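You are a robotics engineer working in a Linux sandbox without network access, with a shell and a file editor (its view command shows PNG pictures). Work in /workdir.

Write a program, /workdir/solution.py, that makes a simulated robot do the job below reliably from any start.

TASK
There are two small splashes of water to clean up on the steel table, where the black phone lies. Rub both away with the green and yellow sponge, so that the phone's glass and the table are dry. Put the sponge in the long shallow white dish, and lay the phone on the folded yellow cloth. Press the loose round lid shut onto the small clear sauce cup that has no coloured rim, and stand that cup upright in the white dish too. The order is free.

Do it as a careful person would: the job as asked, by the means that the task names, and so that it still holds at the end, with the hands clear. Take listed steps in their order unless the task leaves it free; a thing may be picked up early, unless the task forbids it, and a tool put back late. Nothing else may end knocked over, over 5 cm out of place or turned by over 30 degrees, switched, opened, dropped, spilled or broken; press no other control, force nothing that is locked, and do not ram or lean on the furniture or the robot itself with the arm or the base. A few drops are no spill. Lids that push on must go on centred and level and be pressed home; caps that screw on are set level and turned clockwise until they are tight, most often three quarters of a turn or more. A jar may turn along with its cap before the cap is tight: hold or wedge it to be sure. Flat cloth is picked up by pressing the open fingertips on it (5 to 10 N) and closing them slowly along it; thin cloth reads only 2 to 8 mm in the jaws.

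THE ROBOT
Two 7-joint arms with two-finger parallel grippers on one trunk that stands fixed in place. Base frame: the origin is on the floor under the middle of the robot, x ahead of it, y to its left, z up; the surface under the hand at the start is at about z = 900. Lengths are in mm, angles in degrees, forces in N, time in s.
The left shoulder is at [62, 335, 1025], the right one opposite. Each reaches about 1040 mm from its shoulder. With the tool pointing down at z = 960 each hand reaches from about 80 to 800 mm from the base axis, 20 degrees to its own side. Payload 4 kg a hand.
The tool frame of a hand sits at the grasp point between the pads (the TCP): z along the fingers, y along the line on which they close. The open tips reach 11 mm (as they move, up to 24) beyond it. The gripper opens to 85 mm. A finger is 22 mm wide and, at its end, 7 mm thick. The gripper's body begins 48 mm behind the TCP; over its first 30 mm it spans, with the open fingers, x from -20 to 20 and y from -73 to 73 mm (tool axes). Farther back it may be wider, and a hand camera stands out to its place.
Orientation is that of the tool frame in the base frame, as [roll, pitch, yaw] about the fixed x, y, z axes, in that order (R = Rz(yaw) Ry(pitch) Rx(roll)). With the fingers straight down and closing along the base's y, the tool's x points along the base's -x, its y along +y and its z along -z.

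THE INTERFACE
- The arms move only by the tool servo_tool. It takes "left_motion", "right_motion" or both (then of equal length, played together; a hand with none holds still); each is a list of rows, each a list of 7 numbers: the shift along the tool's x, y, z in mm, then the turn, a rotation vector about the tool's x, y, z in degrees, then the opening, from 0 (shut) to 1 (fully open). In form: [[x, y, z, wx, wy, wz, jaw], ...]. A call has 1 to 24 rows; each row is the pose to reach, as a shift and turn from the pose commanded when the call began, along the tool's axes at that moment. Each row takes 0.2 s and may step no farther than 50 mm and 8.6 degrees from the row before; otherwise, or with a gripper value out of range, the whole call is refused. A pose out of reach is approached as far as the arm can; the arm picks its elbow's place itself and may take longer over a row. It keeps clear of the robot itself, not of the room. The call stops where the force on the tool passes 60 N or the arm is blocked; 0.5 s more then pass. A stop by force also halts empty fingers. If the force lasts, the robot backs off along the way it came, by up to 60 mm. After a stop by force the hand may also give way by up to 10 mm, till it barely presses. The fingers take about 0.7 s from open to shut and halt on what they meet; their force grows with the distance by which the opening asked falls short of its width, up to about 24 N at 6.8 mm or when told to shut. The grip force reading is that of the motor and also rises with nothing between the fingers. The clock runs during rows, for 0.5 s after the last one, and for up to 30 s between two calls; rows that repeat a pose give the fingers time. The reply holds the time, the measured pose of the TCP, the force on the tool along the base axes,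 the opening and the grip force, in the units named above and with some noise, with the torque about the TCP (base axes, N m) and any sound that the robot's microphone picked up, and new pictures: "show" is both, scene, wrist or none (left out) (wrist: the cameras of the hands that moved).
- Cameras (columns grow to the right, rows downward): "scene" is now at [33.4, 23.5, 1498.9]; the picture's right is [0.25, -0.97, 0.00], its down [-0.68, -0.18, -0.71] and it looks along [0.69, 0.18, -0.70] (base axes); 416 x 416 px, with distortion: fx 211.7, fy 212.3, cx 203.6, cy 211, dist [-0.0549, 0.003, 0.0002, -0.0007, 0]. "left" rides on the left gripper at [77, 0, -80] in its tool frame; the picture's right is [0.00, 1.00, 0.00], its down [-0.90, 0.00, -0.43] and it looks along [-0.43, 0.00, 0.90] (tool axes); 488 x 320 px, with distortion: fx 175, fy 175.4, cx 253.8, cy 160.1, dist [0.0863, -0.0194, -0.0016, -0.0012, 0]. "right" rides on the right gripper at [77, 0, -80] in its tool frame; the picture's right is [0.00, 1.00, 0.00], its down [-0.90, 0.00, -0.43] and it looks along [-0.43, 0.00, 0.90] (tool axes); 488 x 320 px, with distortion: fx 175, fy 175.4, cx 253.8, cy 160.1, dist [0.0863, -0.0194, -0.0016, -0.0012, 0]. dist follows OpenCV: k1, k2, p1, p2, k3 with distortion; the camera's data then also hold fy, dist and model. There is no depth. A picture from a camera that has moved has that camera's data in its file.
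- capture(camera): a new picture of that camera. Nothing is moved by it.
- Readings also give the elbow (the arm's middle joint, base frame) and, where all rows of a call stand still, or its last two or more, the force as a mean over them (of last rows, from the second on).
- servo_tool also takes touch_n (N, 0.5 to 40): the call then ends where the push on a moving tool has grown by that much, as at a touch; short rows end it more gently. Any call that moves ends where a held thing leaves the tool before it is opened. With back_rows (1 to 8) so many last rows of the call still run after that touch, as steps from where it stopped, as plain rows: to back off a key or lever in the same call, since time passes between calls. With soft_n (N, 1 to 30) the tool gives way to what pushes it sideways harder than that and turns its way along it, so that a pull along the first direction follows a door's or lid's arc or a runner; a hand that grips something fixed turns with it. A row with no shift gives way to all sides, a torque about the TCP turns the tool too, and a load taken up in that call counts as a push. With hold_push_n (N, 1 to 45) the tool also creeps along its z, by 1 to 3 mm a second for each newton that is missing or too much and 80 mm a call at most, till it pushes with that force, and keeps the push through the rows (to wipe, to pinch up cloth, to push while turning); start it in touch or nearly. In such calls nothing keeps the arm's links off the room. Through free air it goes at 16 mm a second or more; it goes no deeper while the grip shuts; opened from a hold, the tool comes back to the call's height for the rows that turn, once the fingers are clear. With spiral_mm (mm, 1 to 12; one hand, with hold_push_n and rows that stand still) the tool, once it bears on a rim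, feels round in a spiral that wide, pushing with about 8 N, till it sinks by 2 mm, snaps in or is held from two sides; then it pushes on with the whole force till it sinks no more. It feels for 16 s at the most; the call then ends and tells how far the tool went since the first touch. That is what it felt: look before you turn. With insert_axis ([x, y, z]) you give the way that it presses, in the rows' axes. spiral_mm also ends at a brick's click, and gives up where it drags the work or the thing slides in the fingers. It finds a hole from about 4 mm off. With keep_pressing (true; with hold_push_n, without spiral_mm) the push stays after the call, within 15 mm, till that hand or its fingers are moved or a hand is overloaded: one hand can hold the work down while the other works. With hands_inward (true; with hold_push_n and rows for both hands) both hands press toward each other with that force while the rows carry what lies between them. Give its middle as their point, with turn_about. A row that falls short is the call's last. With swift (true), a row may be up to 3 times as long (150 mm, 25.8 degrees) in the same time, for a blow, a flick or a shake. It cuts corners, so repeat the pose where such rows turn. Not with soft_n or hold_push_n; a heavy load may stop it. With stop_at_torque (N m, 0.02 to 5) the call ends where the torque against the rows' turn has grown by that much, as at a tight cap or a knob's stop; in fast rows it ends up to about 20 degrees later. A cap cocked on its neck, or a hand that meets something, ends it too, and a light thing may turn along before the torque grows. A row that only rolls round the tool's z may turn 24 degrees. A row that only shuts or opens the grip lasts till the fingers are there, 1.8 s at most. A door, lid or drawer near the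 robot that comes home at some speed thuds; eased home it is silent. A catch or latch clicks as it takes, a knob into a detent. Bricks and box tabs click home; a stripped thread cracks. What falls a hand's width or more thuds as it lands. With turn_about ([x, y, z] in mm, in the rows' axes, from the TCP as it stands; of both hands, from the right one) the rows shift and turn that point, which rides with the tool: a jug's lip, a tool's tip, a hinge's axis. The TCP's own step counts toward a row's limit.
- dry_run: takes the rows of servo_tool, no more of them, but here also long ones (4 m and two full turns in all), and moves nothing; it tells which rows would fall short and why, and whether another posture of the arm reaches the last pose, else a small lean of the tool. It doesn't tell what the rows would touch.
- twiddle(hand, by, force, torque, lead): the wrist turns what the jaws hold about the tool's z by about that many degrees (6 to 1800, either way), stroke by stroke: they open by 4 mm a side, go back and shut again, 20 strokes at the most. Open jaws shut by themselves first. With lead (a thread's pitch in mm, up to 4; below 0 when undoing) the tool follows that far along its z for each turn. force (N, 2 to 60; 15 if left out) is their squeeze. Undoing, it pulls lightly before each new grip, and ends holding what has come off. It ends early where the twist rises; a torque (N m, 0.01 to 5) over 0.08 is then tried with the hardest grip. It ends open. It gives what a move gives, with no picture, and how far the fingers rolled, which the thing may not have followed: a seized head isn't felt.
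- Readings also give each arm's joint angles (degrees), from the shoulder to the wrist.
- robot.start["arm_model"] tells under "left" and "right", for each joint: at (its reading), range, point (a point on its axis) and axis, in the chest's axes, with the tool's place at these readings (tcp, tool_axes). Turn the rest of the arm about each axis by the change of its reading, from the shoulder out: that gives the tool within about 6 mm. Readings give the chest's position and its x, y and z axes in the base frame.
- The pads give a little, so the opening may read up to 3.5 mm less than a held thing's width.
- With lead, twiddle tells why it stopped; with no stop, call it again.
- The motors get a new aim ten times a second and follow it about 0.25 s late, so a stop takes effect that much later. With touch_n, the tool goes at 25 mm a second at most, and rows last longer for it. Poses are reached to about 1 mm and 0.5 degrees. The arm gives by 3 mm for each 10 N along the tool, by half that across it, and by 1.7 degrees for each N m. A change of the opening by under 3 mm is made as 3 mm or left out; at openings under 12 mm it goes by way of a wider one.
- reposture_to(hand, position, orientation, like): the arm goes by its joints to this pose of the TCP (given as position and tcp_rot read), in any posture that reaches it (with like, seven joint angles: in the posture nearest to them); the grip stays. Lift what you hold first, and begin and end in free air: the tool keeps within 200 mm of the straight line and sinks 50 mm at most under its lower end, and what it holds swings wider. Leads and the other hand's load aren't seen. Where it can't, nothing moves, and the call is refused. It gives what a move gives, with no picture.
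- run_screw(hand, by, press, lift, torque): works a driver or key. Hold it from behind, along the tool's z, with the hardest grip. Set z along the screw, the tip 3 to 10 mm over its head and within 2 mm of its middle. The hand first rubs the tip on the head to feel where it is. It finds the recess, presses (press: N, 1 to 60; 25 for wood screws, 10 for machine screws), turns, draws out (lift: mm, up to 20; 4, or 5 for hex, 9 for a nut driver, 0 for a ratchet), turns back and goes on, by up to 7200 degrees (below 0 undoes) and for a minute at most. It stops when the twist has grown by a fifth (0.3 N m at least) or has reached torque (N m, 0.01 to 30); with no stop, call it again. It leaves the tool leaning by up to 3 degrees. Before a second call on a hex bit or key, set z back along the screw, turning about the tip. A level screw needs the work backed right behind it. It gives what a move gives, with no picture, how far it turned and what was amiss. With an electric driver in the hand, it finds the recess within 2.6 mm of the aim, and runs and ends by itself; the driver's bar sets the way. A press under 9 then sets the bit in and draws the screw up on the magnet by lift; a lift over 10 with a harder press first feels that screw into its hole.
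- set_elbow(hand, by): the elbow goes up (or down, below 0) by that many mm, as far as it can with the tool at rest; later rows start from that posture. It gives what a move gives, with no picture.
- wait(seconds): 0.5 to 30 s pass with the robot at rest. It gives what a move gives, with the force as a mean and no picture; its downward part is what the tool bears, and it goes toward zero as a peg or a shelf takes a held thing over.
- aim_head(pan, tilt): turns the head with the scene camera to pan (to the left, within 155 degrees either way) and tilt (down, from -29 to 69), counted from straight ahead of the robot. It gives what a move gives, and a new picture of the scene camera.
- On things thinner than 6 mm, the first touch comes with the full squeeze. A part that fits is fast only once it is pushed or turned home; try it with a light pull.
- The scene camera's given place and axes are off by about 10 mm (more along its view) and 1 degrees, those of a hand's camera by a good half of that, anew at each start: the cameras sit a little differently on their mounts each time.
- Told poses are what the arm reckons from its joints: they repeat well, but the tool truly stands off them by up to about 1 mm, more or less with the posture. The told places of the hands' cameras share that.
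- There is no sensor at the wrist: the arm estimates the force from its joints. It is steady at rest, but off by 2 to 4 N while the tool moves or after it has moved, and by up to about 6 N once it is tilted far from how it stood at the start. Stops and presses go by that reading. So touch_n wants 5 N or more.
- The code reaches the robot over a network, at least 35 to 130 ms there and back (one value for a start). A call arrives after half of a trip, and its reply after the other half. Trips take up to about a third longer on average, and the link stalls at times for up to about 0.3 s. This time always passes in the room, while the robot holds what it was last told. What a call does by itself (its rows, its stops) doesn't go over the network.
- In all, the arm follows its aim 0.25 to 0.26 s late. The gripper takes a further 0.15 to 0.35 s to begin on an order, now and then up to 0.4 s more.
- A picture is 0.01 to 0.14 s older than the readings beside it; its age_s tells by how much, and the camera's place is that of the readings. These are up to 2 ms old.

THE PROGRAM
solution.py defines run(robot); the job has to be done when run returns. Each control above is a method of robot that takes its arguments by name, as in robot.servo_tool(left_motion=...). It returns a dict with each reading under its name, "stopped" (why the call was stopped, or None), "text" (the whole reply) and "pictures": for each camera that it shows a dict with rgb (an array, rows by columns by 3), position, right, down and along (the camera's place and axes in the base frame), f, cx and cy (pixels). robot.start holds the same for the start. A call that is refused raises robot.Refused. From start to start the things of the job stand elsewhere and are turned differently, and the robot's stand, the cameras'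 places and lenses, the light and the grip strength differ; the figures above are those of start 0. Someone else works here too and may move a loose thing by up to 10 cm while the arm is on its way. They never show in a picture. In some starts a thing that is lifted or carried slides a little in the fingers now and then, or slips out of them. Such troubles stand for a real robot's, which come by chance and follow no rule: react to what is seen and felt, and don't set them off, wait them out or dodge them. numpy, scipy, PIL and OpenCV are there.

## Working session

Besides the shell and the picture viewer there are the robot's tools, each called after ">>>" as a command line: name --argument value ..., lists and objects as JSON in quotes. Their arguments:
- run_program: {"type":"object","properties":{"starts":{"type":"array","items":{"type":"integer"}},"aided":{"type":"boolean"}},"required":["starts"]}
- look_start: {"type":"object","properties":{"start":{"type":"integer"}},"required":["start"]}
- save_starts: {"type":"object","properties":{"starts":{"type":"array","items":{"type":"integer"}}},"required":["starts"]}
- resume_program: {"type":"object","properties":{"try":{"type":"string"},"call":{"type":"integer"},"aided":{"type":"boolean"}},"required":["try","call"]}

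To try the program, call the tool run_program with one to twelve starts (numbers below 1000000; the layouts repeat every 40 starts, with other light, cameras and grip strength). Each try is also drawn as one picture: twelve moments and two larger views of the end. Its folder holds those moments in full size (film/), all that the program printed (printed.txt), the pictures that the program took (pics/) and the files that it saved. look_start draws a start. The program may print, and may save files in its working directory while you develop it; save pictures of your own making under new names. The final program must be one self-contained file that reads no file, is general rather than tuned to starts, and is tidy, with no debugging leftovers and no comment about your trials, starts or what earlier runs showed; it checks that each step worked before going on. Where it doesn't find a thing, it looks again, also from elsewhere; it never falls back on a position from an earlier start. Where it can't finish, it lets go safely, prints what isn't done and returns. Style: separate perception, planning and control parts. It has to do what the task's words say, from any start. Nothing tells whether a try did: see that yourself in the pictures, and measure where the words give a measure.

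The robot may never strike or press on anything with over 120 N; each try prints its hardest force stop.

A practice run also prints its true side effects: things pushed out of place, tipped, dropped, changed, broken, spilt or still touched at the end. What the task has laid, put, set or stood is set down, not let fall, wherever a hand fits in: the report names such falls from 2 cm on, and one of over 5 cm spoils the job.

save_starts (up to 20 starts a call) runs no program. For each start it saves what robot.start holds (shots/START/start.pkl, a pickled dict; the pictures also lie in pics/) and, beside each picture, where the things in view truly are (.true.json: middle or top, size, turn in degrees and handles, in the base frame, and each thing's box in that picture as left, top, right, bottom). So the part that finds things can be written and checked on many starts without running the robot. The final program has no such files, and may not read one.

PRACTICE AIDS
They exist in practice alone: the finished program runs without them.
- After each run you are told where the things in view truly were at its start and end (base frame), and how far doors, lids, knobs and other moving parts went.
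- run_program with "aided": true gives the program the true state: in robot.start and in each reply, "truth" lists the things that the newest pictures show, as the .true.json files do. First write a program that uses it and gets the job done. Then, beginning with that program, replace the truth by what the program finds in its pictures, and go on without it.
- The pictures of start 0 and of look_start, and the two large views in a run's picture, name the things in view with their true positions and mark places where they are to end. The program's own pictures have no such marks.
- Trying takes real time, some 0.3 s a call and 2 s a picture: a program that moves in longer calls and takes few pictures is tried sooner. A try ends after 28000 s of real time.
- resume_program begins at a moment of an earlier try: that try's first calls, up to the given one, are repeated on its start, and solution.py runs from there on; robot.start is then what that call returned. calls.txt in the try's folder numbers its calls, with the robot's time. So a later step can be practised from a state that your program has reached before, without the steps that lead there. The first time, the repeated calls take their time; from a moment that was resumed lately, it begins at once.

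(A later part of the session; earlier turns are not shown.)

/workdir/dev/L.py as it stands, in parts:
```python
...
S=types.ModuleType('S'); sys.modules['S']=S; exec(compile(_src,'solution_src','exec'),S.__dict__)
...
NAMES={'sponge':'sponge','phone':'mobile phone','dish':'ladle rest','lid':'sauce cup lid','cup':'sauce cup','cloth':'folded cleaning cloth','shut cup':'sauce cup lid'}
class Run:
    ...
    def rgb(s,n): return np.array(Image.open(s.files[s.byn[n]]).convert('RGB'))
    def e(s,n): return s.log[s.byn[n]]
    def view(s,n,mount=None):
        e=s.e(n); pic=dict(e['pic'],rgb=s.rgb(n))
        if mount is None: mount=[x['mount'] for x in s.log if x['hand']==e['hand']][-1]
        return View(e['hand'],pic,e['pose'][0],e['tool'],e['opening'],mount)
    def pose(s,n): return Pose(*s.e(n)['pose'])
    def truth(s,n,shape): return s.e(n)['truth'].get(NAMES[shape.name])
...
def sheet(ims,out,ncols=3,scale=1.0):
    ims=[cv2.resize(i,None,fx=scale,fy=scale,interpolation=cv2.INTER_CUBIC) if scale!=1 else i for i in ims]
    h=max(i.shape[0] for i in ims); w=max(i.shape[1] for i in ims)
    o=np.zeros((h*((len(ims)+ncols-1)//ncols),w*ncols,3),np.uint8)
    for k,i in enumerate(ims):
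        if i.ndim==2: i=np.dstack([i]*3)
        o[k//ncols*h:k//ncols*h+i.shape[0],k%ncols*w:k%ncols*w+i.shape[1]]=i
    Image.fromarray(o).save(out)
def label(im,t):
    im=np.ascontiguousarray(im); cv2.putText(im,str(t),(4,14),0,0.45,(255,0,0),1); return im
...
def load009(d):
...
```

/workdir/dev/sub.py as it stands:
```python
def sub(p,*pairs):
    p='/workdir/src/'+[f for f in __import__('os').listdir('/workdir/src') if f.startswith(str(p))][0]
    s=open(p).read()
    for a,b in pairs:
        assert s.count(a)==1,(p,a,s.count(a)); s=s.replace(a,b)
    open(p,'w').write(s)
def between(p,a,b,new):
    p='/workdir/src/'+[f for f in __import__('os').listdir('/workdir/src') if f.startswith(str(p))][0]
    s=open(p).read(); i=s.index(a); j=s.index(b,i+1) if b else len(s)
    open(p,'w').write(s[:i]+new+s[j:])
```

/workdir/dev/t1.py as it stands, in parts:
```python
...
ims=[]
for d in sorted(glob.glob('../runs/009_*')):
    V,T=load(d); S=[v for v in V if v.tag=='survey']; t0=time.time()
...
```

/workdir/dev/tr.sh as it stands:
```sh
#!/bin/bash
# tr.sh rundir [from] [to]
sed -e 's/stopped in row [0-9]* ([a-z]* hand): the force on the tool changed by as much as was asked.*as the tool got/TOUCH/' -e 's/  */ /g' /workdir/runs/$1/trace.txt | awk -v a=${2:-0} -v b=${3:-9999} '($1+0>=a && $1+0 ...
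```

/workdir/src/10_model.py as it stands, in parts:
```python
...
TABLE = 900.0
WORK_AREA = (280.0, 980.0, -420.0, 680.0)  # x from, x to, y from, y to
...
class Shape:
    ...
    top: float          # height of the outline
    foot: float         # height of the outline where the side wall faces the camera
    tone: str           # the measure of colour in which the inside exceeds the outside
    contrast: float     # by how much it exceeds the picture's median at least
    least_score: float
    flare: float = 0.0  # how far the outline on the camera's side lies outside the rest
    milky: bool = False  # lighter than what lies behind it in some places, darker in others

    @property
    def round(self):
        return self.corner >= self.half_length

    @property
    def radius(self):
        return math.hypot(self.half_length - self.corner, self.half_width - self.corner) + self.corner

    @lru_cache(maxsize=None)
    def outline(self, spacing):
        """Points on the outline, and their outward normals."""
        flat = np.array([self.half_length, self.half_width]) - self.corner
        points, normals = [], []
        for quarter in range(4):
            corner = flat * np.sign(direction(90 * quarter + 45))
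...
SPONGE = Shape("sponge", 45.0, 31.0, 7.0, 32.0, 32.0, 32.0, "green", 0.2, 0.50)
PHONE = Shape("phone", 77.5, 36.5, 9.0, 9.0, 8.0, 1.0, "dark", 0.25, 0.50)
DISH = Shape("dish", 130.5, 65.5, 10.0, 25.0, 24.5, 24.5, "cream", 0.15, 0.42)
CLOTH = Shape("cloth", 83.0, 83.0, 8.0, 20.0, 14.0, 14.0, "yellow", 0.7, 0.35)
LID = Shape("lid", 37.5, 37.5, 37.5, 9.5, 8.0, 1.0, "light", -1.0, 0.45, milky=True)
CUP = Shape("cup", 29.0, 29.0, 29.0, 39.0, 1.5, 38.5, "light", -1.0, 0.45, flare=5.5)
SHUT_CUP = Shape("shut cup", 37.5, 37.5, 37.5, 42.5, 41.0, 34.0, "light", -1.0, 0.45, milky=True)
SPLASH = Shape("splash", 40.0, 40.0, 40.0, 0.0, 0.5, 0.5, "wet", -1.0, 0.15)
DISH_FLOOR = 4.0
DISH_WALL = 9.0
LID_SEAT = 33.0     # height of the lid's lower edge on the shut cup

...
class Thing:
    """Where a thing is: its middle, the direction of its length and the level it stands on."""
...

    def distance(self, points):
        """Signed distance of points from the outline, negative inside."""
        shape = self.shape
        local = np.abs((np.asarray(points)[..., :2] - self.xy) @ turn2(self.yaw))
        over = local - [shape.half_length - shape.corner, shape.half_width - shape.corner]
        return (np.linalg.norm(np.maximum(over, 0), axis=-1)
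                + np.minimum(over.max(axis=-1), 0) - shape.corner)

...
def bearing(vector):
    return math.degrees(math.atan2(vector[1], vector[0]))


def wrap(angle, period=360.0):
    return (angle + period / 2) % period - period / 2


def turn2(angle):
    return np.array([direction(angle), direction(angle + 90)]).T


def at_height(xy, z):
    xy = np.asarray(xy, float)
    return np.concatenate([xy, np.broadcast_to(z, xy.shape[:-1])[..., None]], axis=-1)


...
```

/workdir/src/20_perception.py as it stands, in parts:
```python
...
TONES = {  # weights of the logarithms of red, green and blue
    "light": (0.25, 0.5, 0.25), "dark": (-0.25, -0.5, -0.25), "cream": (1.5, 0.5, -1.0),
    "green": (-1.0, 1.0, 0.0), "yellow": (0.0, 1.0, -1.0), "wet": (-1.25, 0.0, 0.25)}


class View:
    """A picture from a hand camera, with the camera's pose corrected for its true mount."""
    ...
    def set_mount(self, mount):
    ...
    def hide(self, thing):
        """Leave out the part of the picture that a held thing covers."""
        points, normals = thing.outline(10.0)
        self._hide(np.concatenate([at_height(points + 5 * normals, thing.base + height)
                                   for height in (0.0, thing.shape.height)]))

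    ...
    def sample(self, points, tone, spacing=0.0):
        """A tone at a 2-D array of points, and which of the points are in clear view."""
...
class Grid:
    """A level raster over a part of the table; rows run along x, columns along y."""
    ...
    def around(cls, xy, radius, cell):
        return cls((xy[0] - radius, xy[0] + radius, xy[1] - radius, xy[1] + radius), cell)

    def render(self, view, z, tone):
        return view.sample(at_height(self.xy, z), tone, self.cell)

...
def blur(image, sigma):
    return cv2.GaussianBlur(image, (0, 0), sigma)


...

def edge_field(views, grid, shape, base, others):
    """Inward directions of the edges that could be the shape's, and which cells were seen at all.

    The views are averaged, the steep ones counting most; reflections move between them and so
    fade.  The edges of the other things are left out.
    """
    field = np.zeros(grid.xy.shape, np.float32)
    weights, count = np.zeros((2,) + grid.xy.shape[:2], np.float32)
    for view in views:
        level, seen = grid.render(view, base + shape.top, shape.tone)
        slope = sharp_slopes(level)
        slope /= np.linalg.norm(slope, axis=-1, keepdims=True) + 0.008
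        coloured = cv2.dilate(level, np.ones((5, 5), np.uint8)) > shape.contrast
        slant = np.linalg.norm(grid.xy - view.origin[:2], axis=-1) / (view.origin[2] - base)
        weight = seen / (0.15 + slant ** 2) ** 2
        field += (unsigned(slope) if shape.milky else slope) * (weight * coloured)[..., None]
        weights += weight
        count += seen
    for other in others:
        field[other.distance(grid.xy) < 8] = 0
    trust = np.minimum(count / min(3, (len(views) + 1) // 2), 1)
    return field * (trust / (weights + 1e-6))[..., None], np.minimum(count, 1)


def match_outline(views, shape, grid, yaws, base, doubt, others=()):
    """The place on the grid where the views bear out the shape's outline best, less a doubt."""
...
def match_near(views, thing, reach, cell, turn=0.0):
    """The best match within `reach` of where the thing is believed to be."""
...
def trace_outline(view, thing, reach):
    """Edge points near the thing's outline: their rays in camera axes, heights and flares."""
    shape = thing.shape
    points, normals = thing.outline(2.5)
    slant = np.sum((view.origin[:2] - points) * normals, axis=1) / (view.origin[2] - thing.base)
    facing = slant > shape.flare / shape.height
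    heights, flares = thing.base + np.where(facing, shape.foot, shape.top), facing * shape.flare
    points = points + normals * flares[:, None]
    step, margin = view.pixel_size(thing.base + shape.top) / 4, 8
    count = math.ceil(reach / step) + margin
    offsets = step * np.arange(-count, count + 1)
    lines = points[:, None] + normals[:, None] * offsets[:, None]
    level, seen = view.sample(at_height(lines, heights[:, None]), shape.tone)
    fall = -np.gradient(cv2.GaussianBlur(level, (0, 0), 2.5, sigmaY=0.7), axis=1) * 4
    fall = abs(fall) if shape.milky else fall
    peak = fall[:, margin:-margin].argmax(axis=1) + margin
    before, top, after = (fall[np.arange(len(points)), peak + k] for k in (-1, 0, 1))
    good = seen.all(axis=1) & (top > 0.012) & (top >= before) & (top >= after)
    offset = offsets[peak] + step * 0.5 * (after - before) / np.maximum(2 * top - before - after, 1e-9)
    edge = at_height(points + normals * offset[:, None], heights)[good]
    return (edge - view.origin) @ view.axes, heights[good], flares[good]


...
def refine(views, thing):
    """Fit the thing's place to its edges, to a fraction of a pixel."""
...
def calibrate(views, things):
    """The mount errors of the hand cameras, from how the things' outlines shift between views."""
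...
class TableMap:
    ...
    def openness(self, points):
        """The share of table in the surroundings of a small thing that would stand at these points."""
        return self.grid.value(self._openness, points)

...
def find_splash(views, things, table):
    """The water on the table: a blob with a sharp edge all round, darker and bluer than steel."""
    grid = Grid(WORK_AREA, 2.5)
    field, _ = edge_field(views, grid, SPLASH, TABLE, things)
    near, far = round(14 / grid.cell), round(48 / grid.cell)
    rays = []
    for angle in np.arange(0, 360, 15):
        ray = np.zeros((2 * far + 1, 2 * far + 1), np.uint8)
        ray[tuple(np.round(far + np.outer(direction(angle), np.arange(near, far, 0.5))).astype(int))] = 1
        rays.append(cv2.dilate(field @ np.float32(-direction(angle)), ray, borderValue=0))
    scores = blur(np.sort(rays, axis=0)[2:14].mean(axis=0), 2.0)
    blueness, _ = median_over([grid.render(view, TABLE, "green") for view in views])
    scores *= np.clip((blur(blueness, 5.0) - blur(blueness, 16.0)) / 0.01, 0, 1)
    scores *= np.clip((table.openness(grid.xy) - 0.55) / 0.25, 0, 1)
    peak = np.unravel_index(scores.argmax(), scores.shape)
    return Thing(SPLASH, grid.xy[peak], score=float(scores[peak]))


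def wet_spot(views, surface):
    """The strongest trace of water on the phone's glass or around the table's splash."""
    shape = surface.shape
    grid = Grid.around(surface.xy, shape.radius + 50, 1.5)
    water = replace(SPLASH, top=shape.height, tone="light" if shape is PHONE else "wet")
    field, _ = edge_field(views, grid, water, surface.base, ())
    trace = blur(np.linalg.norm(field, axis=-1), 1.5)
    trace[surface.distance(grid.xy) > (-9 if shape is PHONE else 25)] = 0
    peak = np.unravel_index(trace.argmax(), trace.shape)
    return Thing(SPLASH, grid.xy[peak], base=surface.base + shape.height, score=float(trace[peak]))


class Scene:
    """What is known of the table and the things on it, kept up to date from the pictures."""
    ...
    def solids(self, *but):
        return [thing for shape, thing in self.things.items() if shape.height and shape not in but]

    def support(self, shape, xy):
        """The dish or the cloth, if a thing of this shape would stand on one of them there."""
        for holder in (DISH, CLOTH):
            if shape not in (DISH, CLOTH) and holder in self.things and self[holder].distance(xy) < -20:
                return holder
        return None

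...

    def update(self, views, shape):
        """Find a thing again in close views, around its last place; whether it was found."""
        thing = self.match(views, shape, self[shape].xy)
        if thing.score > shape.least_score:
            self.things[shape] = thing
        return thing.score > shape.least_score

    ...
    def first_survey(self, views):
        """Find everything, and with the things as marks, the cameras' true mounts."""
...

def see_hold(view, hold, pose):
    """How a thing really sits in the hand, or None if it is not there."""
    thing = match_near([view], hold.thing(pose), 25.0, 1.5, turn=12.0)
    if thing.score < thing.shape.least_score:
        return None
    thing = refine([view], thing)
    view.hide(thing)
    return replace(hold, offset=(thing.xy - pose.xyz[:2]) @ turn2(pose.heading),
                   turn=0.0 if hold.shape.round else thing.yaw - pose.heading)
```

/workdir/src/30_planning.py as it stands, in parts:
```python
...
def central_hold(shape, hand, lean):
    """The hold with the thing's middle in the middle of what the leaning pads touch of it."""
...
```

```bash
cd /workdir; cat > /tmp/a.py <<'EOF'
import sys; sys.path.insert(0,'/workdir/dev')
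from L import *
r=Run('013')
print([(n,r.e(n)['ctx'][-2:]) for n in r.ns() if n>420 and 'recover' not in r.e(n)['ctx']][:32])
ns=[n for n in r.ns('stow_phone')]+r.ns('check')[:3]
sheet([label(r.rgb(n),n) for n in ns],'/tmp/s.png',4,0.75)
EOF
python /tmp/a.py | cut -c1-1500;  dev/tr.sh 013_start5 420 520 150 | grep -v "^ *[0-9]* [0-9.]* \. \|truth moved" | head -60
```

```text
[(421, ['wipe_up', 'sight']), (424, ['wipe_up', 'sight']), (427, ['wipe_up', 'sight']), (430, ['wipe_up']), (437, ['wipe_up']), (439, ['stow_phone', 'check_dry']), (441, ['stow_phone', 'check_dry']), (443, ['stow_phone', 'check_dry']), (445, ['stow_phone', 'check_dry']), (447, ['stow_phone', 'check_dry']), (449, ['stow_phone', 'check_dry']), (451, ['pick', 'line_up']), (455, ['stow_phone', 'pick']), (459, ['stow_phone', 'pick']), (460, ['stow_phone']), (463, ['stow_phone', 'sight']), (466, ['stow_phone']), (473, ['stow_phone']), (477, ['check', 'inspect']), (479, ['check', 'inspect']), (481, ['check', 'inspect']), (509, ['check', 'inspect']), (511, ['check', 'inspect']), (513, ['check', 'inspect']), (541, ['check', 'inspect']), (543, ['check', 'inspect']), (545, ['check', 'inspect']), (573, ['check', 'inspect']), (575, ['check', 'inspect']), (577, ['check', 'inspect']), (605, ['check', 'inspect']), (607, ['check', 'inspect'])]
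421 916.4 see_hold -> off [7.3 3.5] turn -0.1 w 46.0 sponge [461.8 144.8] yaw 3 base 945.3 s=1.00 err [1.8 3.8] z 955.0 tilt None
421 916.4 match -> dish [499.7 201.8] yaw 104 base 900.0 s=0.37 err [-21.3 16.8] z 912.0 tilt 0
424 920.8 see_hold -> off [8.4 2.8] turn -0.1 w 46.0 sponge [524. 144.1] yaw 3 base 945.0 s=1.00 err [2. 3.1] z 955.0 tilt None
424 920.8 match -> dish [503.6 201.3] yaw 100 base 900.0 s=0.39 err [-17.4 16.3] z 912.0 tilt 0
427 926.1 see_hold -> off [8.7 2.7] turn 0.1 w 46.0 sponge [492.8 196.5] yaw 3 base 961.6 s=1.00 err [1.8 3.5] z 972.0 tilt None
427 926.1 match -> dish [521. 185.6] yaw 93 base 900.0 s=0.53 err [0. 0.6] z 912.0 tilt 0
430 931.4 see_hold -> off [8.7 2.5] turn -0.1 w 46.0 sponge [522.7 145.5] yaw 3 base 962.9 s=1.00 err [1.7 2.5] z 973.0 tilt None
432 933.8 set_down sponge [523.1 145.6] yaw 363 base 904.0 s=1.00 err [1.1 2.6] z 952.0 tilt None
434 937.7 lower -> 4.0
437 941.1 match -> sponge [518.8 142.5] yaw 3 base 904.0 s=0.88 err [-1.2 0.5] z 920.0 tilt None
437 941.1 stow_phone
437 941.1 check_dry splash
443 952.9 wet_spot -> splash splash [ 467.5 -196.5] yaw 0 base 900.0 s=0.42
443 952.9 check_dry phone
449 960.0 match -> phone [ 750.1 -193.7] yaw 26 base 900.0 s=0.94 err [0.1 0.3] z 904.0 tilt 0
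449 960.0 wet_spot -> phone splash [ 713.3 -229. ] yaw 0 base 909.0 s=0.47
449 960.0 pick phone 
451 964.1 match -> phone [ 750.2 -193.2] yaw 26 base 900.0 s=0.95 err [0.2 0.8] z 904.0 tilt 0
452 967.2 line_up -> right lean 36.0 heading 26 stretch 547
459 975.4 see_hold -> off [0. 0.2] turn 0.3 w 73.9 phone [ 749. -193.1] yaw 26 base 934.9 s=1.00 err [0. 0.9] z 938.0 tilt 1
460 975.4 see_hold -> off [-0. 0.1] turn 0.3 w 73.9 phone [ 749.1 -193.2] yaw 26 base 934.9 s=1.00 err [0.1 0.8] z 938.0 tilt 1
460 975.4 sight cloth phone [727.4 154.7] yaw 31 base 920.0 s=1.00 err [-21.6 348.7] z 938.0 tilt 1
463 981.9 see_hold -> off [0.1 0. ] turn 0.2 w 73.9 phone [648.2 110. ] yaw 31 base 946.7 s=1.00 err [0.2 1. ] z 950.0 tilt 0
463 981.9 match -> cloth [725.2 153.1] yaw 2 base 900.0 s=0.88 err [-4.8 -1.9] z 910.0 tilt 0
466 986.2 see_hold -> off [ 0.3 -0.1] turn 0.2 w 73.9 phone [725.8 153.8] yaw 32 base 945.7 s=1.00 err [0.8 0.8] z 949.0 tilt 0
468 989.8 set_down phone [725.2 153.1] yaw 32 base 920.0 s=1.00 err [0.2 0.1] z 938.0 tilt 0
470 993.8 lower -> 1.3
473 997.2 match -> phone [725.8 153.2] yaw 32 base 920.0 s=0.94 err [-0.2 0.2] z 925.0 tilt 0
473 997.2 check
473 997.2 inspect cloth
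477 1012.4 match -> cloth [733.3 250.6] yaw 3 base 900.0 s=0.16 err [ 3.3 95.6] z 910.0 tilt 0
479 1014.6 match -> cloth [728.4 249.3] yaw -1 base 900.0 s=0.16 err [-1.6 94.3] z 910.0 tilt 0
481 1017.4 match -> cloth [861.3 154.5] yaw 90 base 900.0 s=0.13 err [131.3 -0.5] z 910.0 tilt 0
481 1017.4 !! Trouble('the cloth is not where it was')
481 1017.4 recover
481 1017.4 let_go
504 1051.9 match -> cloth [727.1 152.9] yaw 1 base 900.0 s=0.84 err [-2.9 -2.1] z 910.0 tilt 0
504 1051.9 match -> dish [520.5 185.1] yaw 93 base 900.0 s=0.64 err [-0.5 0.1] z 912.0 tilt 0
504 1051.9 match -> sponge [519.2 141.4] yaw 3 base 904.0 s=0.89 err [-0.8 -0.6] z 920.0 tilt None
504 1051.9 match -> phone [725.6 153. ] yaw 32 base 920.0 s=0.83 err [-0.4 -0. ] z 925.0 tilt 0
504 1051.9 match -> shut cup [514.7 276.1] yaw -0 base 904.0 s=0.47 err [-0.3 0.1] z 942.0 tilt 0
504 1051.9 inspect shut cup
507 1086.2 match -> shut cup [514.7 276.1] yaw -0 base 904.0 s=0.55 err [-0.3 0.1] z 942.0 tilt 0
507 1086.2 check
507 1086.2 inspect cloth
509 1089.8 match -> cloth [735.4 254.3] yaw 2 base 900.0 s=0.16 err [ 5.4 99.3] z 910.0 tilt 0
511 1092.3 match -> cloth [738.7 256. ] yaw -1 base 900.0 s=0.14 err [ 8.7 101. ] z 910.0 tilt 0
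513 1095.2 match -> cloth [858.8 154.3] yaw -2 base 900.0 s=0.13 err [128.8 -0.7] z 910.0 tilt 0
513 1095.2 !! Trouble('the cloth is not where it was')
513 1095.2 recover
513 1095.2 let_go
```

View /tmp/s.png

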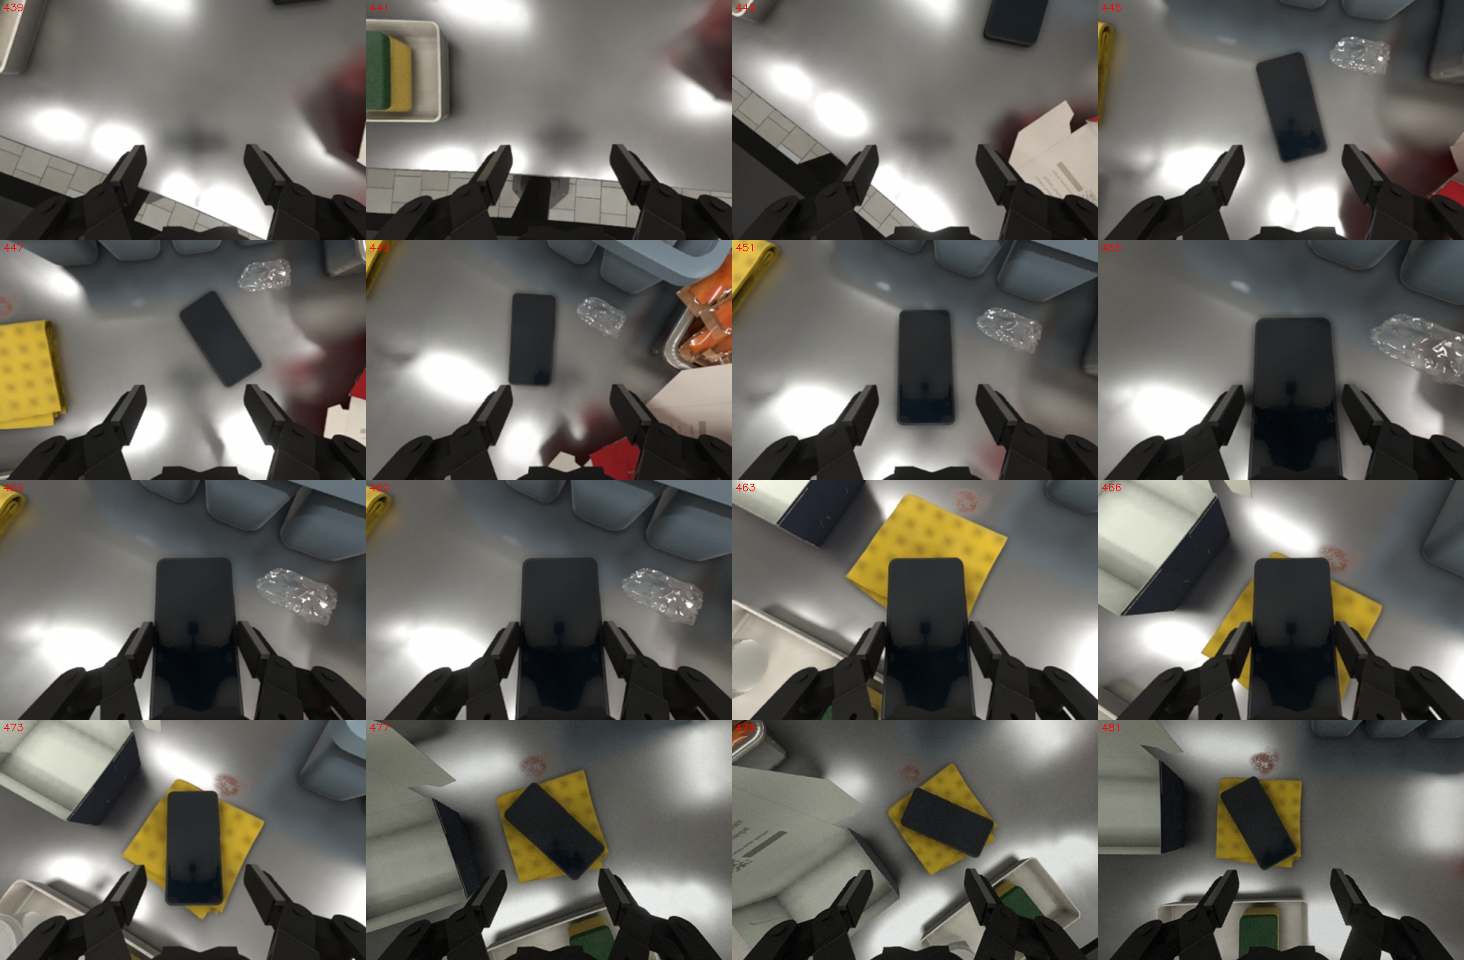

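```bash
cd /workdir; dev/tr.sh 013_start5 240 300 130 | grep -v "truth moved\|match\|see_hold" | head -50
```

```text
240 525.1 . r [632.3 -37.8 942. ] F [ 0. -0.8 2. ] w 84.8 
241 526.5 . r [634.1 -35.7 933.9] F [0.2 0.1 0.2] w 84.8 
246 530.8 rub_phone
247 530.8 sight phone sponge [ 748.9 -193.7] yaw 15 base 909.0 s=1.00 err [ 109.9 -160.7] z 945.0 tilt None
255 544.4 rub sponge [ 750.6 -194. ] yaw 15 base 909.0 s=1.00 err [ 3.6 -1. ] z 944.0 tilt None 
256 545.9 . r [ 742.4 -194.3 953.3] F [-0.1 1.3 1.6] w 46.4 
257 549.6 . r [ 742.9 -193.3 944.4] F [-1.2 -0.1 4.7] w 46.4 TOUCH 
257 549.6 lower -> 0.8
258 550.4 . r [ 742.2 -193.6 946.9] F [-0.3 -0.2 3.1] w 46.0 
259 555.9 . r [ 742. -193.5 947.1] F [1.9 0.5 2.3] w 46.0 
260 561.3 . r [ 742.2 -193.1 947.1] F [2.1 1.9 2.9] w 46.0 
261 562.5 . r [ 742.5 -193.5 969.3] F [ 0.4 -1.1 -0.9] w 45.6 
262 563.4 . r [ 742.1 -192.4 969.6] F [ 0.2 0.4 -0.5] w 45.6 
263 563.4 sight phone sponge [ 750.6 -194. ] yaw 15 base 909.0 s=1.00 err [ 2.6 -3. ] z 945.0 tilt None
271 574.7 rub sponge [ 750.7 -194.1] yaw 15 base 909.0 s=1.00 err [ 3.7 -1.1] z 945.0 tilt None 
272 576.2 . r [ 742.2 -193.5 953.2] F [ 0.4 0.4 -0.5] w 45.6 
273 578.9 . r [ 742.2 -193.5 946.4] F [0.8 0. 3.5] w 46.4 TOUCH 
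273 578.9 lower -> 2.8
274 579.7 . r [ 742.2 -193.5 948. ] F [0.2 0.2 1.9] w 46.0 
275 585.1 . r [ 742.2 -193.6 948.4] F [ 2.9 -0.1 1.5] w 46.0 
276 590.6 . r [ 742.2 -193.7 948.7] F [1.6 0.1 0.9] w 46.0 
277 591.8 . r [ 742.9 -194.3 968.3] F [ 0.5 -0.9 -0.1] w 45.6 
278 592.6 . r [ 741.1 -192.7 970. ] F [ 0.5 -0.8 -0.4] w 45.6 
278 592.6 rub_table
280 596.5 rub sponge [ 512.5 -150. ] yaw 15 base 900.0 s=1.00 err [ 2.5 -1. ] z 947.0 tilt None 
281 598.4 . r [ 503.7 -149.8 943.1] F [0.1 0.2 0.4] w 45.6 
282 600.6 . r [ 503.8 -149.5 938.3] F [0.3 0.4 4.1] w 46.0 TOUCH 
282 600.6 lower -> 3.7
283 601.4 . r [ 503.9 -149.5 938.3] F [0.3 0.4 4. ] w 46.0 
284 606.8 . r [ 504.3 -149.7 938.5] F [ 0.4 -0.4 1.8] w 46.0 
285 612.3 . r [ 503.9 -149.5 938.6] F [ 1.6 -0.2 1.8] w 46.0 
286 613.7 . r [ 503.8 -150. 968.3] F [ 0.7 1.2 -1.6] w 45.6 
287 614.5 . r [ 504. -149.6 970.4] F [-0.2 -0.4 -0.6] w 45.6 
290 616.9 rub sponge [ 512.5 -150. ] yaw 15 base 900.0 s=1.00 err [2.5 3. ] z 945.0 tilt None 
291 618.8 . r [ 505.1 -154.9 943.3] F [ 1. -0.3 2.1] w 45.6 
292 622.1 . r [ 505.4 -153.9 935.4] F [0.4 0.1 4.6] w 46.4 TOUCH 
292 622.1 lower -> 0.8
293 622.9 . r [ 505.5 -153.8 935.7] F [ 1. -0.1 5.8] w 46.4 
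294 628.3 . r [ 505.8 -155.3 935.8] F [ 2.4 -0.7 2.9] w 46.4 
295 633.8 . r [ 506.3 -155.7 935.4] F [ 2. -2.5 5.2] w 46.4 
296 635.2 . r [ 504.4 -154.5 968.7] F [-0.5 0. -1.3] w 45.6 
297 636.1 . r [ 506.7 -155.4 969. ] F [ 0.4 -0.3 -0.4] w 45.6 
300 638.2 rub sponge [ 512.5 -150. ] yaw 15 base 900.0 s=1.00 err [1.5 4. ] z 946.0 tilt None 
```

```bash
cd /workdir; cat > /tmp/e.py <<'EOF'
import sys; sys.path.insert(0,'/workdir/dev')
from sub import *
sub(10,('"cream", 0.15, 0.42)','"warm", -1.0, 0.5)'),
('''    def distance(self, points):
        """Signed''','''    @property
    def tone(self):
        """A milky thing in the dish shows best by the dish's colour that it hides."""
        return "warm" if self.shape.milky and self.base == TABLE + DISH_FLOOR else self.shape.tone

    def distance(self, points):
        """Signed'''))
sub(20,('"cream": (1.5, 0.5, -1.0)','"warm": (3.05, 0.1, -2.95)'),
('''def edge_field(views, grid, shape, base, others):
    """Inward directions of the edges that could be the shape's, and which cells were seen at all.
''','''def edge_field(views, grid, thing, others=()):
    """Inward directions of the edges that could be a thing's, and which cells were seen at all.
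'''),
('''    field = np.zeros(grid.xy.shape, np.float32)
''','''    shape, base = thing.shape, thing.base
    field = np.zeros(grid.xy.shape, np.float32)
'''),
("grid.render(view, base + shape.top, shape.tone)","grid.render(view, base + shape.top, thing.tone)"),
("edge_field(views, grid, shape, base, others)\n    size","edge_field(views, grid, Thing(shape, np.zeros(2), base=base), others)\n    size"),
("view.sample(at_height(lines, heights[:, None]), shape.tone)","view.sample(at_height(lines, heights[:, None]), thing.tone)"),
("edge_field(views, grid, SPLASH, TABLE, things)","edge_field(views, grid, Thing(SPLASH, np.zeros(2)), things)"),
("edge_field(views, grid, water, surface.base, ())","edge_field(views, grid, replace(surface, shape=water))"),
)
between(20,'''    def support(self, shape, xy):''','''    def update(self, views, shape):''','''    def holders(self, shape):
        return [self[holder] for holder in FLOORS if holder in self.things and shape not in FLOORS]

    def support(self, shape, xy):
        """The dish or the cloth, if a thing of this shape would stand on one of them there."""
        return next((holder.shape for holder in self.holders(shape) if holder.distance(xy) < -20), None)

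    def level(self, shape, xy):
        return TABLE + FLOORS.get(self.support(shape, xy), 0.0)

    def match(self, views, shape, near=None, refuted=()):
        """The best match of a shape at any turn, around a place or anywhere on the table."""
        cell = max(2.0 if near is not None else 2.5, shape.half_width / 12)
        grid = Grid(WORK_AREA, cell) if near is None else Grid.around(near, shape.radius + SEARCH, cell)
        doubt = np.zeros(grid.xy.shape[:2])
        if near is not None:
            away = np.linalg.norm(grid.xy - near, axis=-1)
            doubt += 0.1 * away / SEARCH + (away > SEARCH)
        if self.table is not None and shape.round:
            doubt += self.table.openness(grid.xy) < 0.5
        others = [] if shape in FLOORS else self.solids(shape, *FLOORS)
        for other in others + list(refuted):
            doubt += other.distance(grid.xy) < 0.5 * shape.half_width
        levels = np.full(doubt.shape, TABLE)
        for holder in self.holders(shape):
            levels[holder.distance(grid.xy) < -20] += FLOORS[holder.shape]
        yaws = [0.0] if shape.round else np.arange(0, 180, 90 * cell / shape.half_length)
        matches = [match_outline(views, shape, grid, yaws, level, doubt + (levels != level), others)
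                   for level in np.unique(levels[doubt <= doubt.min() + 0.5])]
        return refine(views, max(matches, key=lambda thing: thing.score))

''')
sub(10,("LID_SEAT = 33.0 ","FLOORS = {DISH: DISH_FLOOR, CLOTH: CLOTH.height}  # the things that others are put on\nLID_SEAT = 33.0 "))
sub(20,('''    "green": (-1.0, 1.0, 0.0), "yellow": (0.0, 1.0, -1.0), "wet": (-1.25, 0.0, 0.25)}
''','''    "green": (-1.0, 1.0, 0.0), "yellow": (0.0, 1.0, -1.0), "wet": (-1.25, 0.0, 0.25)}
SEARCH = 135.0  # a thing is sought this far from its last place
'''))
between(20,'def see_hold(',None,'''def match_squeezed(view, sponge):
    """The place of the sponge from its green face, whose outline the fingers have dented."""
    grid = Grid.around(sponge.xy, SPONGE.radius + 25, 1.5)
    level, _ = grid.render(view, sponge.base + SPONGE.top, SPONGE.tone)
    points = grid.xy[blur(level, 1.5) > 0.3]
    share = len(points) * grid.cell ** 2 / (4 * SPONGE.half_length * SPONGE.half_width)
    if share < SPONGE.least_score:
        return replace(sponge, score=share)
    length = np.linalg.eigh(np.cov(points.T))[1][:, 1]
    return replace(sponge, xy=points.mean(axis=0), score=share,
                   yaw=sponge.yaw + wrap(bearing(length) - sponge.yaw, 180))


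def see_hold(view, hold, pose):
    """How a thing really sits in the hand, or None if it is not there."""
    if hold.shape is SPONGE:
        thing = match_squeezed(view, hold.thing(pose))
    else:
        thing = refine([view], match_near([view], hold.thing(pose), 25.0, 1.5, turn=12.0))
    if thing.score < thing.shape.least_score:
        return None
    view.hide(thing)
    return replace(hold, offset=(thing.xy - pose.xyz[:2]) @ turn2(pose.heading),
                   turn=0.0 if hold.shape.round else thing.yaw - pose.heading)


''')
EOF
python /tmp/e.py; cat > /tmp/a.py <<'EOF'
import sys; sys.path.insert(0,'/workdir/dev')
from L import *
r=Run('013')
for n in (154,158,204,312,375,417):
    v=r.view(n); p=r.pose(n); h=central_hold(SPONGE,v.hand,round(p.lean)); t=match_squeezed(v,h.thing(p))
    print(n,t.xy-r.truth(n,SPONGE)['centre'][:2],round(t.score,2),round(t.yaw-p.heading,1), (t.xy-p.xyz[:2])@turn2(p.heading), h.offset)
sc=Scene(); sc.things={DISH:Thing(DISH,np.array([521.,185]),93.),CLOTH:Thing(CLOTH,np.array([727.,155]),0),PHONE:Thing(PHONE,np.array([725.,153]),32,920),SPONGE:Thing(SPONGE,np.array([519.,142]),3,904)}
def d(t,n): return f"{n} {t.shape.name} {t.score:.2f} {t.xy-r.truth(n,t.shape)['centre'][:2]} base {t.base}"
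for n in (477,479,481): print(d(sc.match([r.view(n)],CLOTH,np.array([727.,155])),n))
for n in (143,189,364,507): print(d(sc.match([r.view(n)],SHUT_CUP,np.array([515.,270])),n))
V=[r.view(n) for n in r.ns('recover') if 482<n<505]; print(len(V))
for s in (SHUT_CUP,LID,CUP,DISH): print(d(sc.match(V,s),504))
V=[r.view(n) for n in r.ns('begin')[:10]]; sc.things={}
sc.first_survey(V); print(sc.mounts)
for s in (DISH,PHONE,LID,CUP): print(d(sc[s],25))
sc.things.pop(LID); sc.things.pop(CUP)
print(d(sc.match(V,SHUT_CUP),25))
EOF
python /tmp/a.py
```

```text
154 [ 3.6 -2.4] 0.68 1.7 [10.5  0.3] [4.6 0. ]
158 [6.  1.8] 0.66 -0.2 [12.4 -0.7] [4.6 0. ]
204 [5.9 1.4] 0.65 -0.3 [11.9 -0.5] [4.6 0. ]
312 [3.7 0.2] 0.71 2.2 [9.6 0. ] [4.6 0. ]
375 [8.1 4.1] 0.6 8.3 [15.7 -0.8] [6.2 0. ]
417 [7.4 3. ] 0.64 8.4 [14.1 -0.8] [6.2 0. ]
477 cloth 0.77 [ 3.8 -2.9] base 900.0
479 cloth 0.77 [ 4.7 -2.1] base 900.0
481 cloth 0.80 [-3.5  1.8] base 900.0
143 shut cup 0.68 [-1.2  0.5] base 904.0
189 shut cup 0.69 [-1.1  0.7] base 904.0
364 shut cup 0.70 [-0.5  0.5] base 904.0
507 shut cup 0.70 [-0.9  0.2] base 904.0
10
504 shut cup 0.61 [-0.5  1. ] base 904.0
504 lid 0.35 [ 460.1 -233.7] base 900.0
504 cup 0.37 [-228.4  -63.6] base 900.0
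504 dish 0.87 [-0.3 -0.2] base 900.0
{'left': array([  2.3,  -7.3, -10.5,  -1.1,   0.4,   0.3]), 'right': array([-2.6,  1.4, -0.3, -0.3, -0.3,  0.5])}
25 dish 0.85 [0.1 0.1] base 900.0
25 phone 0.89 [0.3 0.3] base 900.0
25 lid 0.86 [ 1. -0.] base 900.0
25 cup 0.64 [0.5 0.4] base 900.0
25 shut cup 0.50 [-12.2   1.7] base 900.0
```

```bash
cd /workdir; cat > /tmp/a.py <<'EOF'
import sys; sys.path.insert(0,'/workdir/dev')
from L import *
r=Run('013'); ims=[]
for n in (154,158,375,417):
    v=r.view(n); p=r.pose(n); h=central_hold(SPONGE,v.hand,round(p.lean)); t=h.thing(p)
    grid = Grid.around(t.xy, SPONGE.radius + 25, 1.5)
    level, _ = grid.render(v, t.base + SPONGE.top, SPONGE.tone); l=blur(level,1.5)
    ims.append(cv2.resize(np.uint8(np.dstack([np.clip(l/0.8,0,1),l>0.3,l>0.15])*255),None,fx=3,fy=3,interpolation=0))
    print(np.percentile(l[l>0.15],[10,50,90]).round(2))
for n in (154,158,375,417): ims.append(r.rgb(n)[:,90:410])
sheet(ims,'/tmp/s.png',4)
EOF
python /tmp/a.py
```

```text
[0.2 0.4 0.5]
[0.2 0.4 0.5]
[0.2 0.4 0.5]
[0.2 0.4 0.5]
```

View /tmp/s.png

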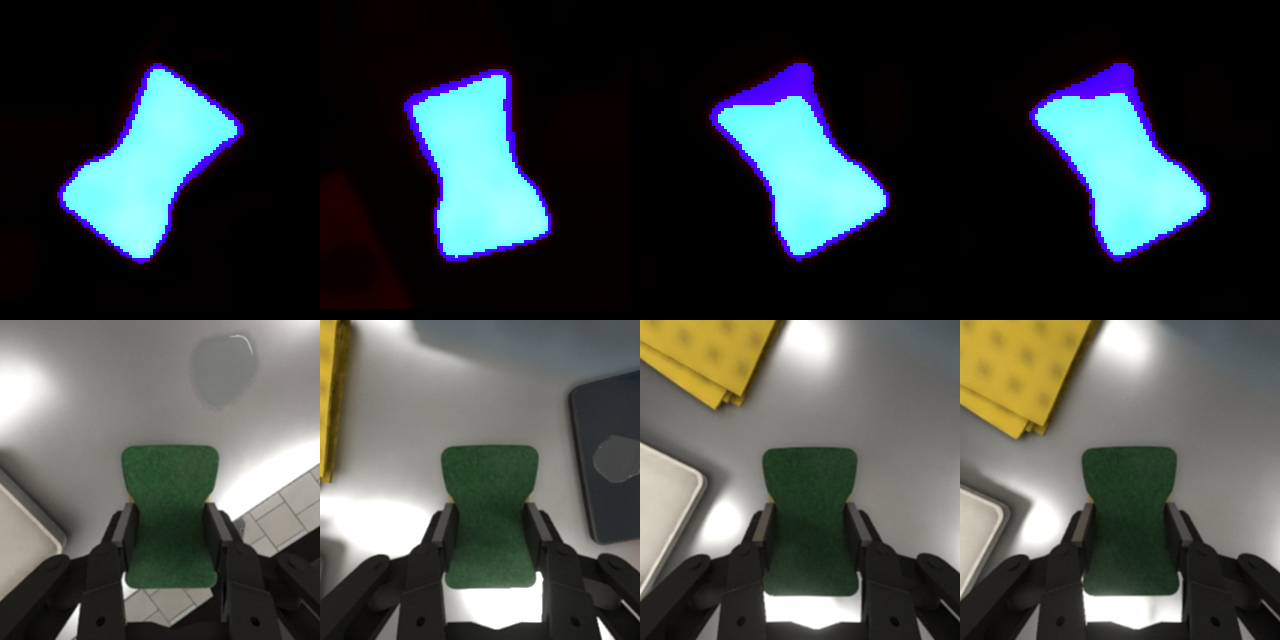

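```bash
cd /workdir; cat > /tmp/e.py <<'EOF'
import sys; sys.path.insert(0,'/workdir/dev')
from sub import *
between(20,'def match_squeezed(','def see_hold(','''def match_squeezed(view, sponge):
    """The place of the held sponge from its green face, which the fingers dent and bend down."""
    grid = Grid.around(sponge.xy, SPONGE.radius + 25, 1.5)
    level, _ = grid.render(view, sponge.base + SPONGE.top - 6, SPONGE.tone)
    points = grid.xy[blur(level, 1.5) > 0.18]
    size = len(points) * grid.cell ** 2 / (0.87 * 4 * SPONGE.half_length * SPONGE.half_width)
    if size < 0.5:
        return replace(sponge, score=0.0)
    length = np.linalg.eigh(np.cov(points.T))[1][:, 1]
    return replace(sponge, xy=points.mean(axis=0), score=1 - 2 * abs(size - 1),
                   yaw=sponge.yaw + wrap(bearing(length) - sponge.yaw, 180))


''')
sub(20,("facing = slant > shape.flare / shape.height","facing = slant > abs(shape.flare) / shape.height"))
EOF
python /tmp/e.py; cat > /tmp/a.py <<'EOF'
import sys; sys.path.insert(0,'/workdir/dev')
from L import *
r=Run('013')
for n in (154,158,204,312,375,417):
    v=r.view(n); p=r.pose(n); h=central_hold(SPONGE,v.hand,round(p.lean)); t=match_squeezed(v,h.thing(p))
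    print(n,t.xy-r.truth(n,SPONGE)['centre'][:2],round(t.score,2),round(t.yaw-p.heading,1), (t.xy-p.xyz[:2])@turn2(p.heading), h.offset)
data=[]
for d in sorted(glob.glob('runs/009_*')):
    V,T,M=load009(d); vs=[]
    for cam,q in V:
        v=View(cam,q['pictures'][cam],q['p'],q['R'],q['open'],np.zeros(6)); v.tag=q['tag']; vs.append(v)
    data.append((vs,T))
def th(s,T):
    t=T[NAMES[s.name]]
    if s is SPONGE: c=np.array(t['corners']); e=max((c[1]-c[0])[:2],(c[2]-c[1])[:2],key=np.linalg.norm); return Thing(s,np.array(t['centre'][:2]),bearing(e))
    return Thing(s,np.array(t['centre'][:2]),t['yaw']+90)
S.TONES['cream']=(1.5,.5,-1.); S.TONES['mid']=(2.1,.2,-1.9)
for name,D in (('cream',replace(DISH,tone='cream',contrast=.15)),('warm',DISH),('warmfoot',replace(DISH,foot=1.,flare=-6.)),('warmfoot12',replace(DISH,foot=12.,flare=-3.)),('none',None)):
    E={'left':[],'right':[]}
    for vs,T in data:
        sv=[v for v in vs if v.tag=='survey']
        for v in vs: v.set_mount(np.zeros(6))
        marks=[th(s,T) for s in (SPONGE,PHONE,LID)+((D,) if D else ())]
        for k in range(2):
            M=calibrate(sv,marks)
            for v in vs: v.set_mount(M[v.hand])
        for v in vs:
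            for s in (LID,CUP,PHONE,SPONGE):
                t=th(s,T)
                if np.linalg.norm(v.origin[:2]-t.xy)<170 and v.tag!='survey':
                    m=match_near([v],t,10,2.,4)
                    if m.score>.6: E[v.hand].append(np.linalg.norm(refine([v],m).xy-t.xy))
    print(name,{h:(len(e),round(np.mean(e),2),round(np.max(e),1)) for h,e in E.items()},flush=True)
EOF
time python /tmp/a.py
```

```text
154 [ 1.5 -1. ] 1.0 0.9 [8.  0.2] [4.6 0. ]
158 [2.7 0.8] 0.97 -0.3 [ 9.  -0.9] [4.6 0. ]
204 [2.8 0.3] 0.96 -0.3 [ 8.6 -0.7] [4.6 0. ]
312 [ 1.1 -0.1] 0.91 1.4 [ 7.  -0.1] [4.6 0. ]
375 [2.7 1.7] 0.96 1.6 [ 9.8 -0.1] [6.2 0. ]
417 [3.  1.4] 1.0 2.4 [ 9.5 -0. ] [6.2 0. ]
cream {'left': (9, np.float64(0.87), np.float64(2.0)), 'right': (28, np.float64(1.29), np.float64(5.3))}
warm {'left': (9, np.float64(1.12), np.float64(2.0)), 'right': (30, np.float64(1.07), np.float64(2.9))}
warmfoot {'left': (10, np.float64(1.19), np.float64(2.2)), 'right': (30, np.float64(1.17), np.float64(3.2))}
warmfoot12 {'left': (10, np.float64(1.11), np.float64(2.1)), 'right': (30, np.float64(1.35), np.float64(4.4))}
none {'left': (10, np.float64(1.76), np.float64(3.5)), 'right': (32, np.float64(1.45), np.float64(3.9))}
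real	3m49.475s
user	5m21.339s
sys	0m4.173s
```

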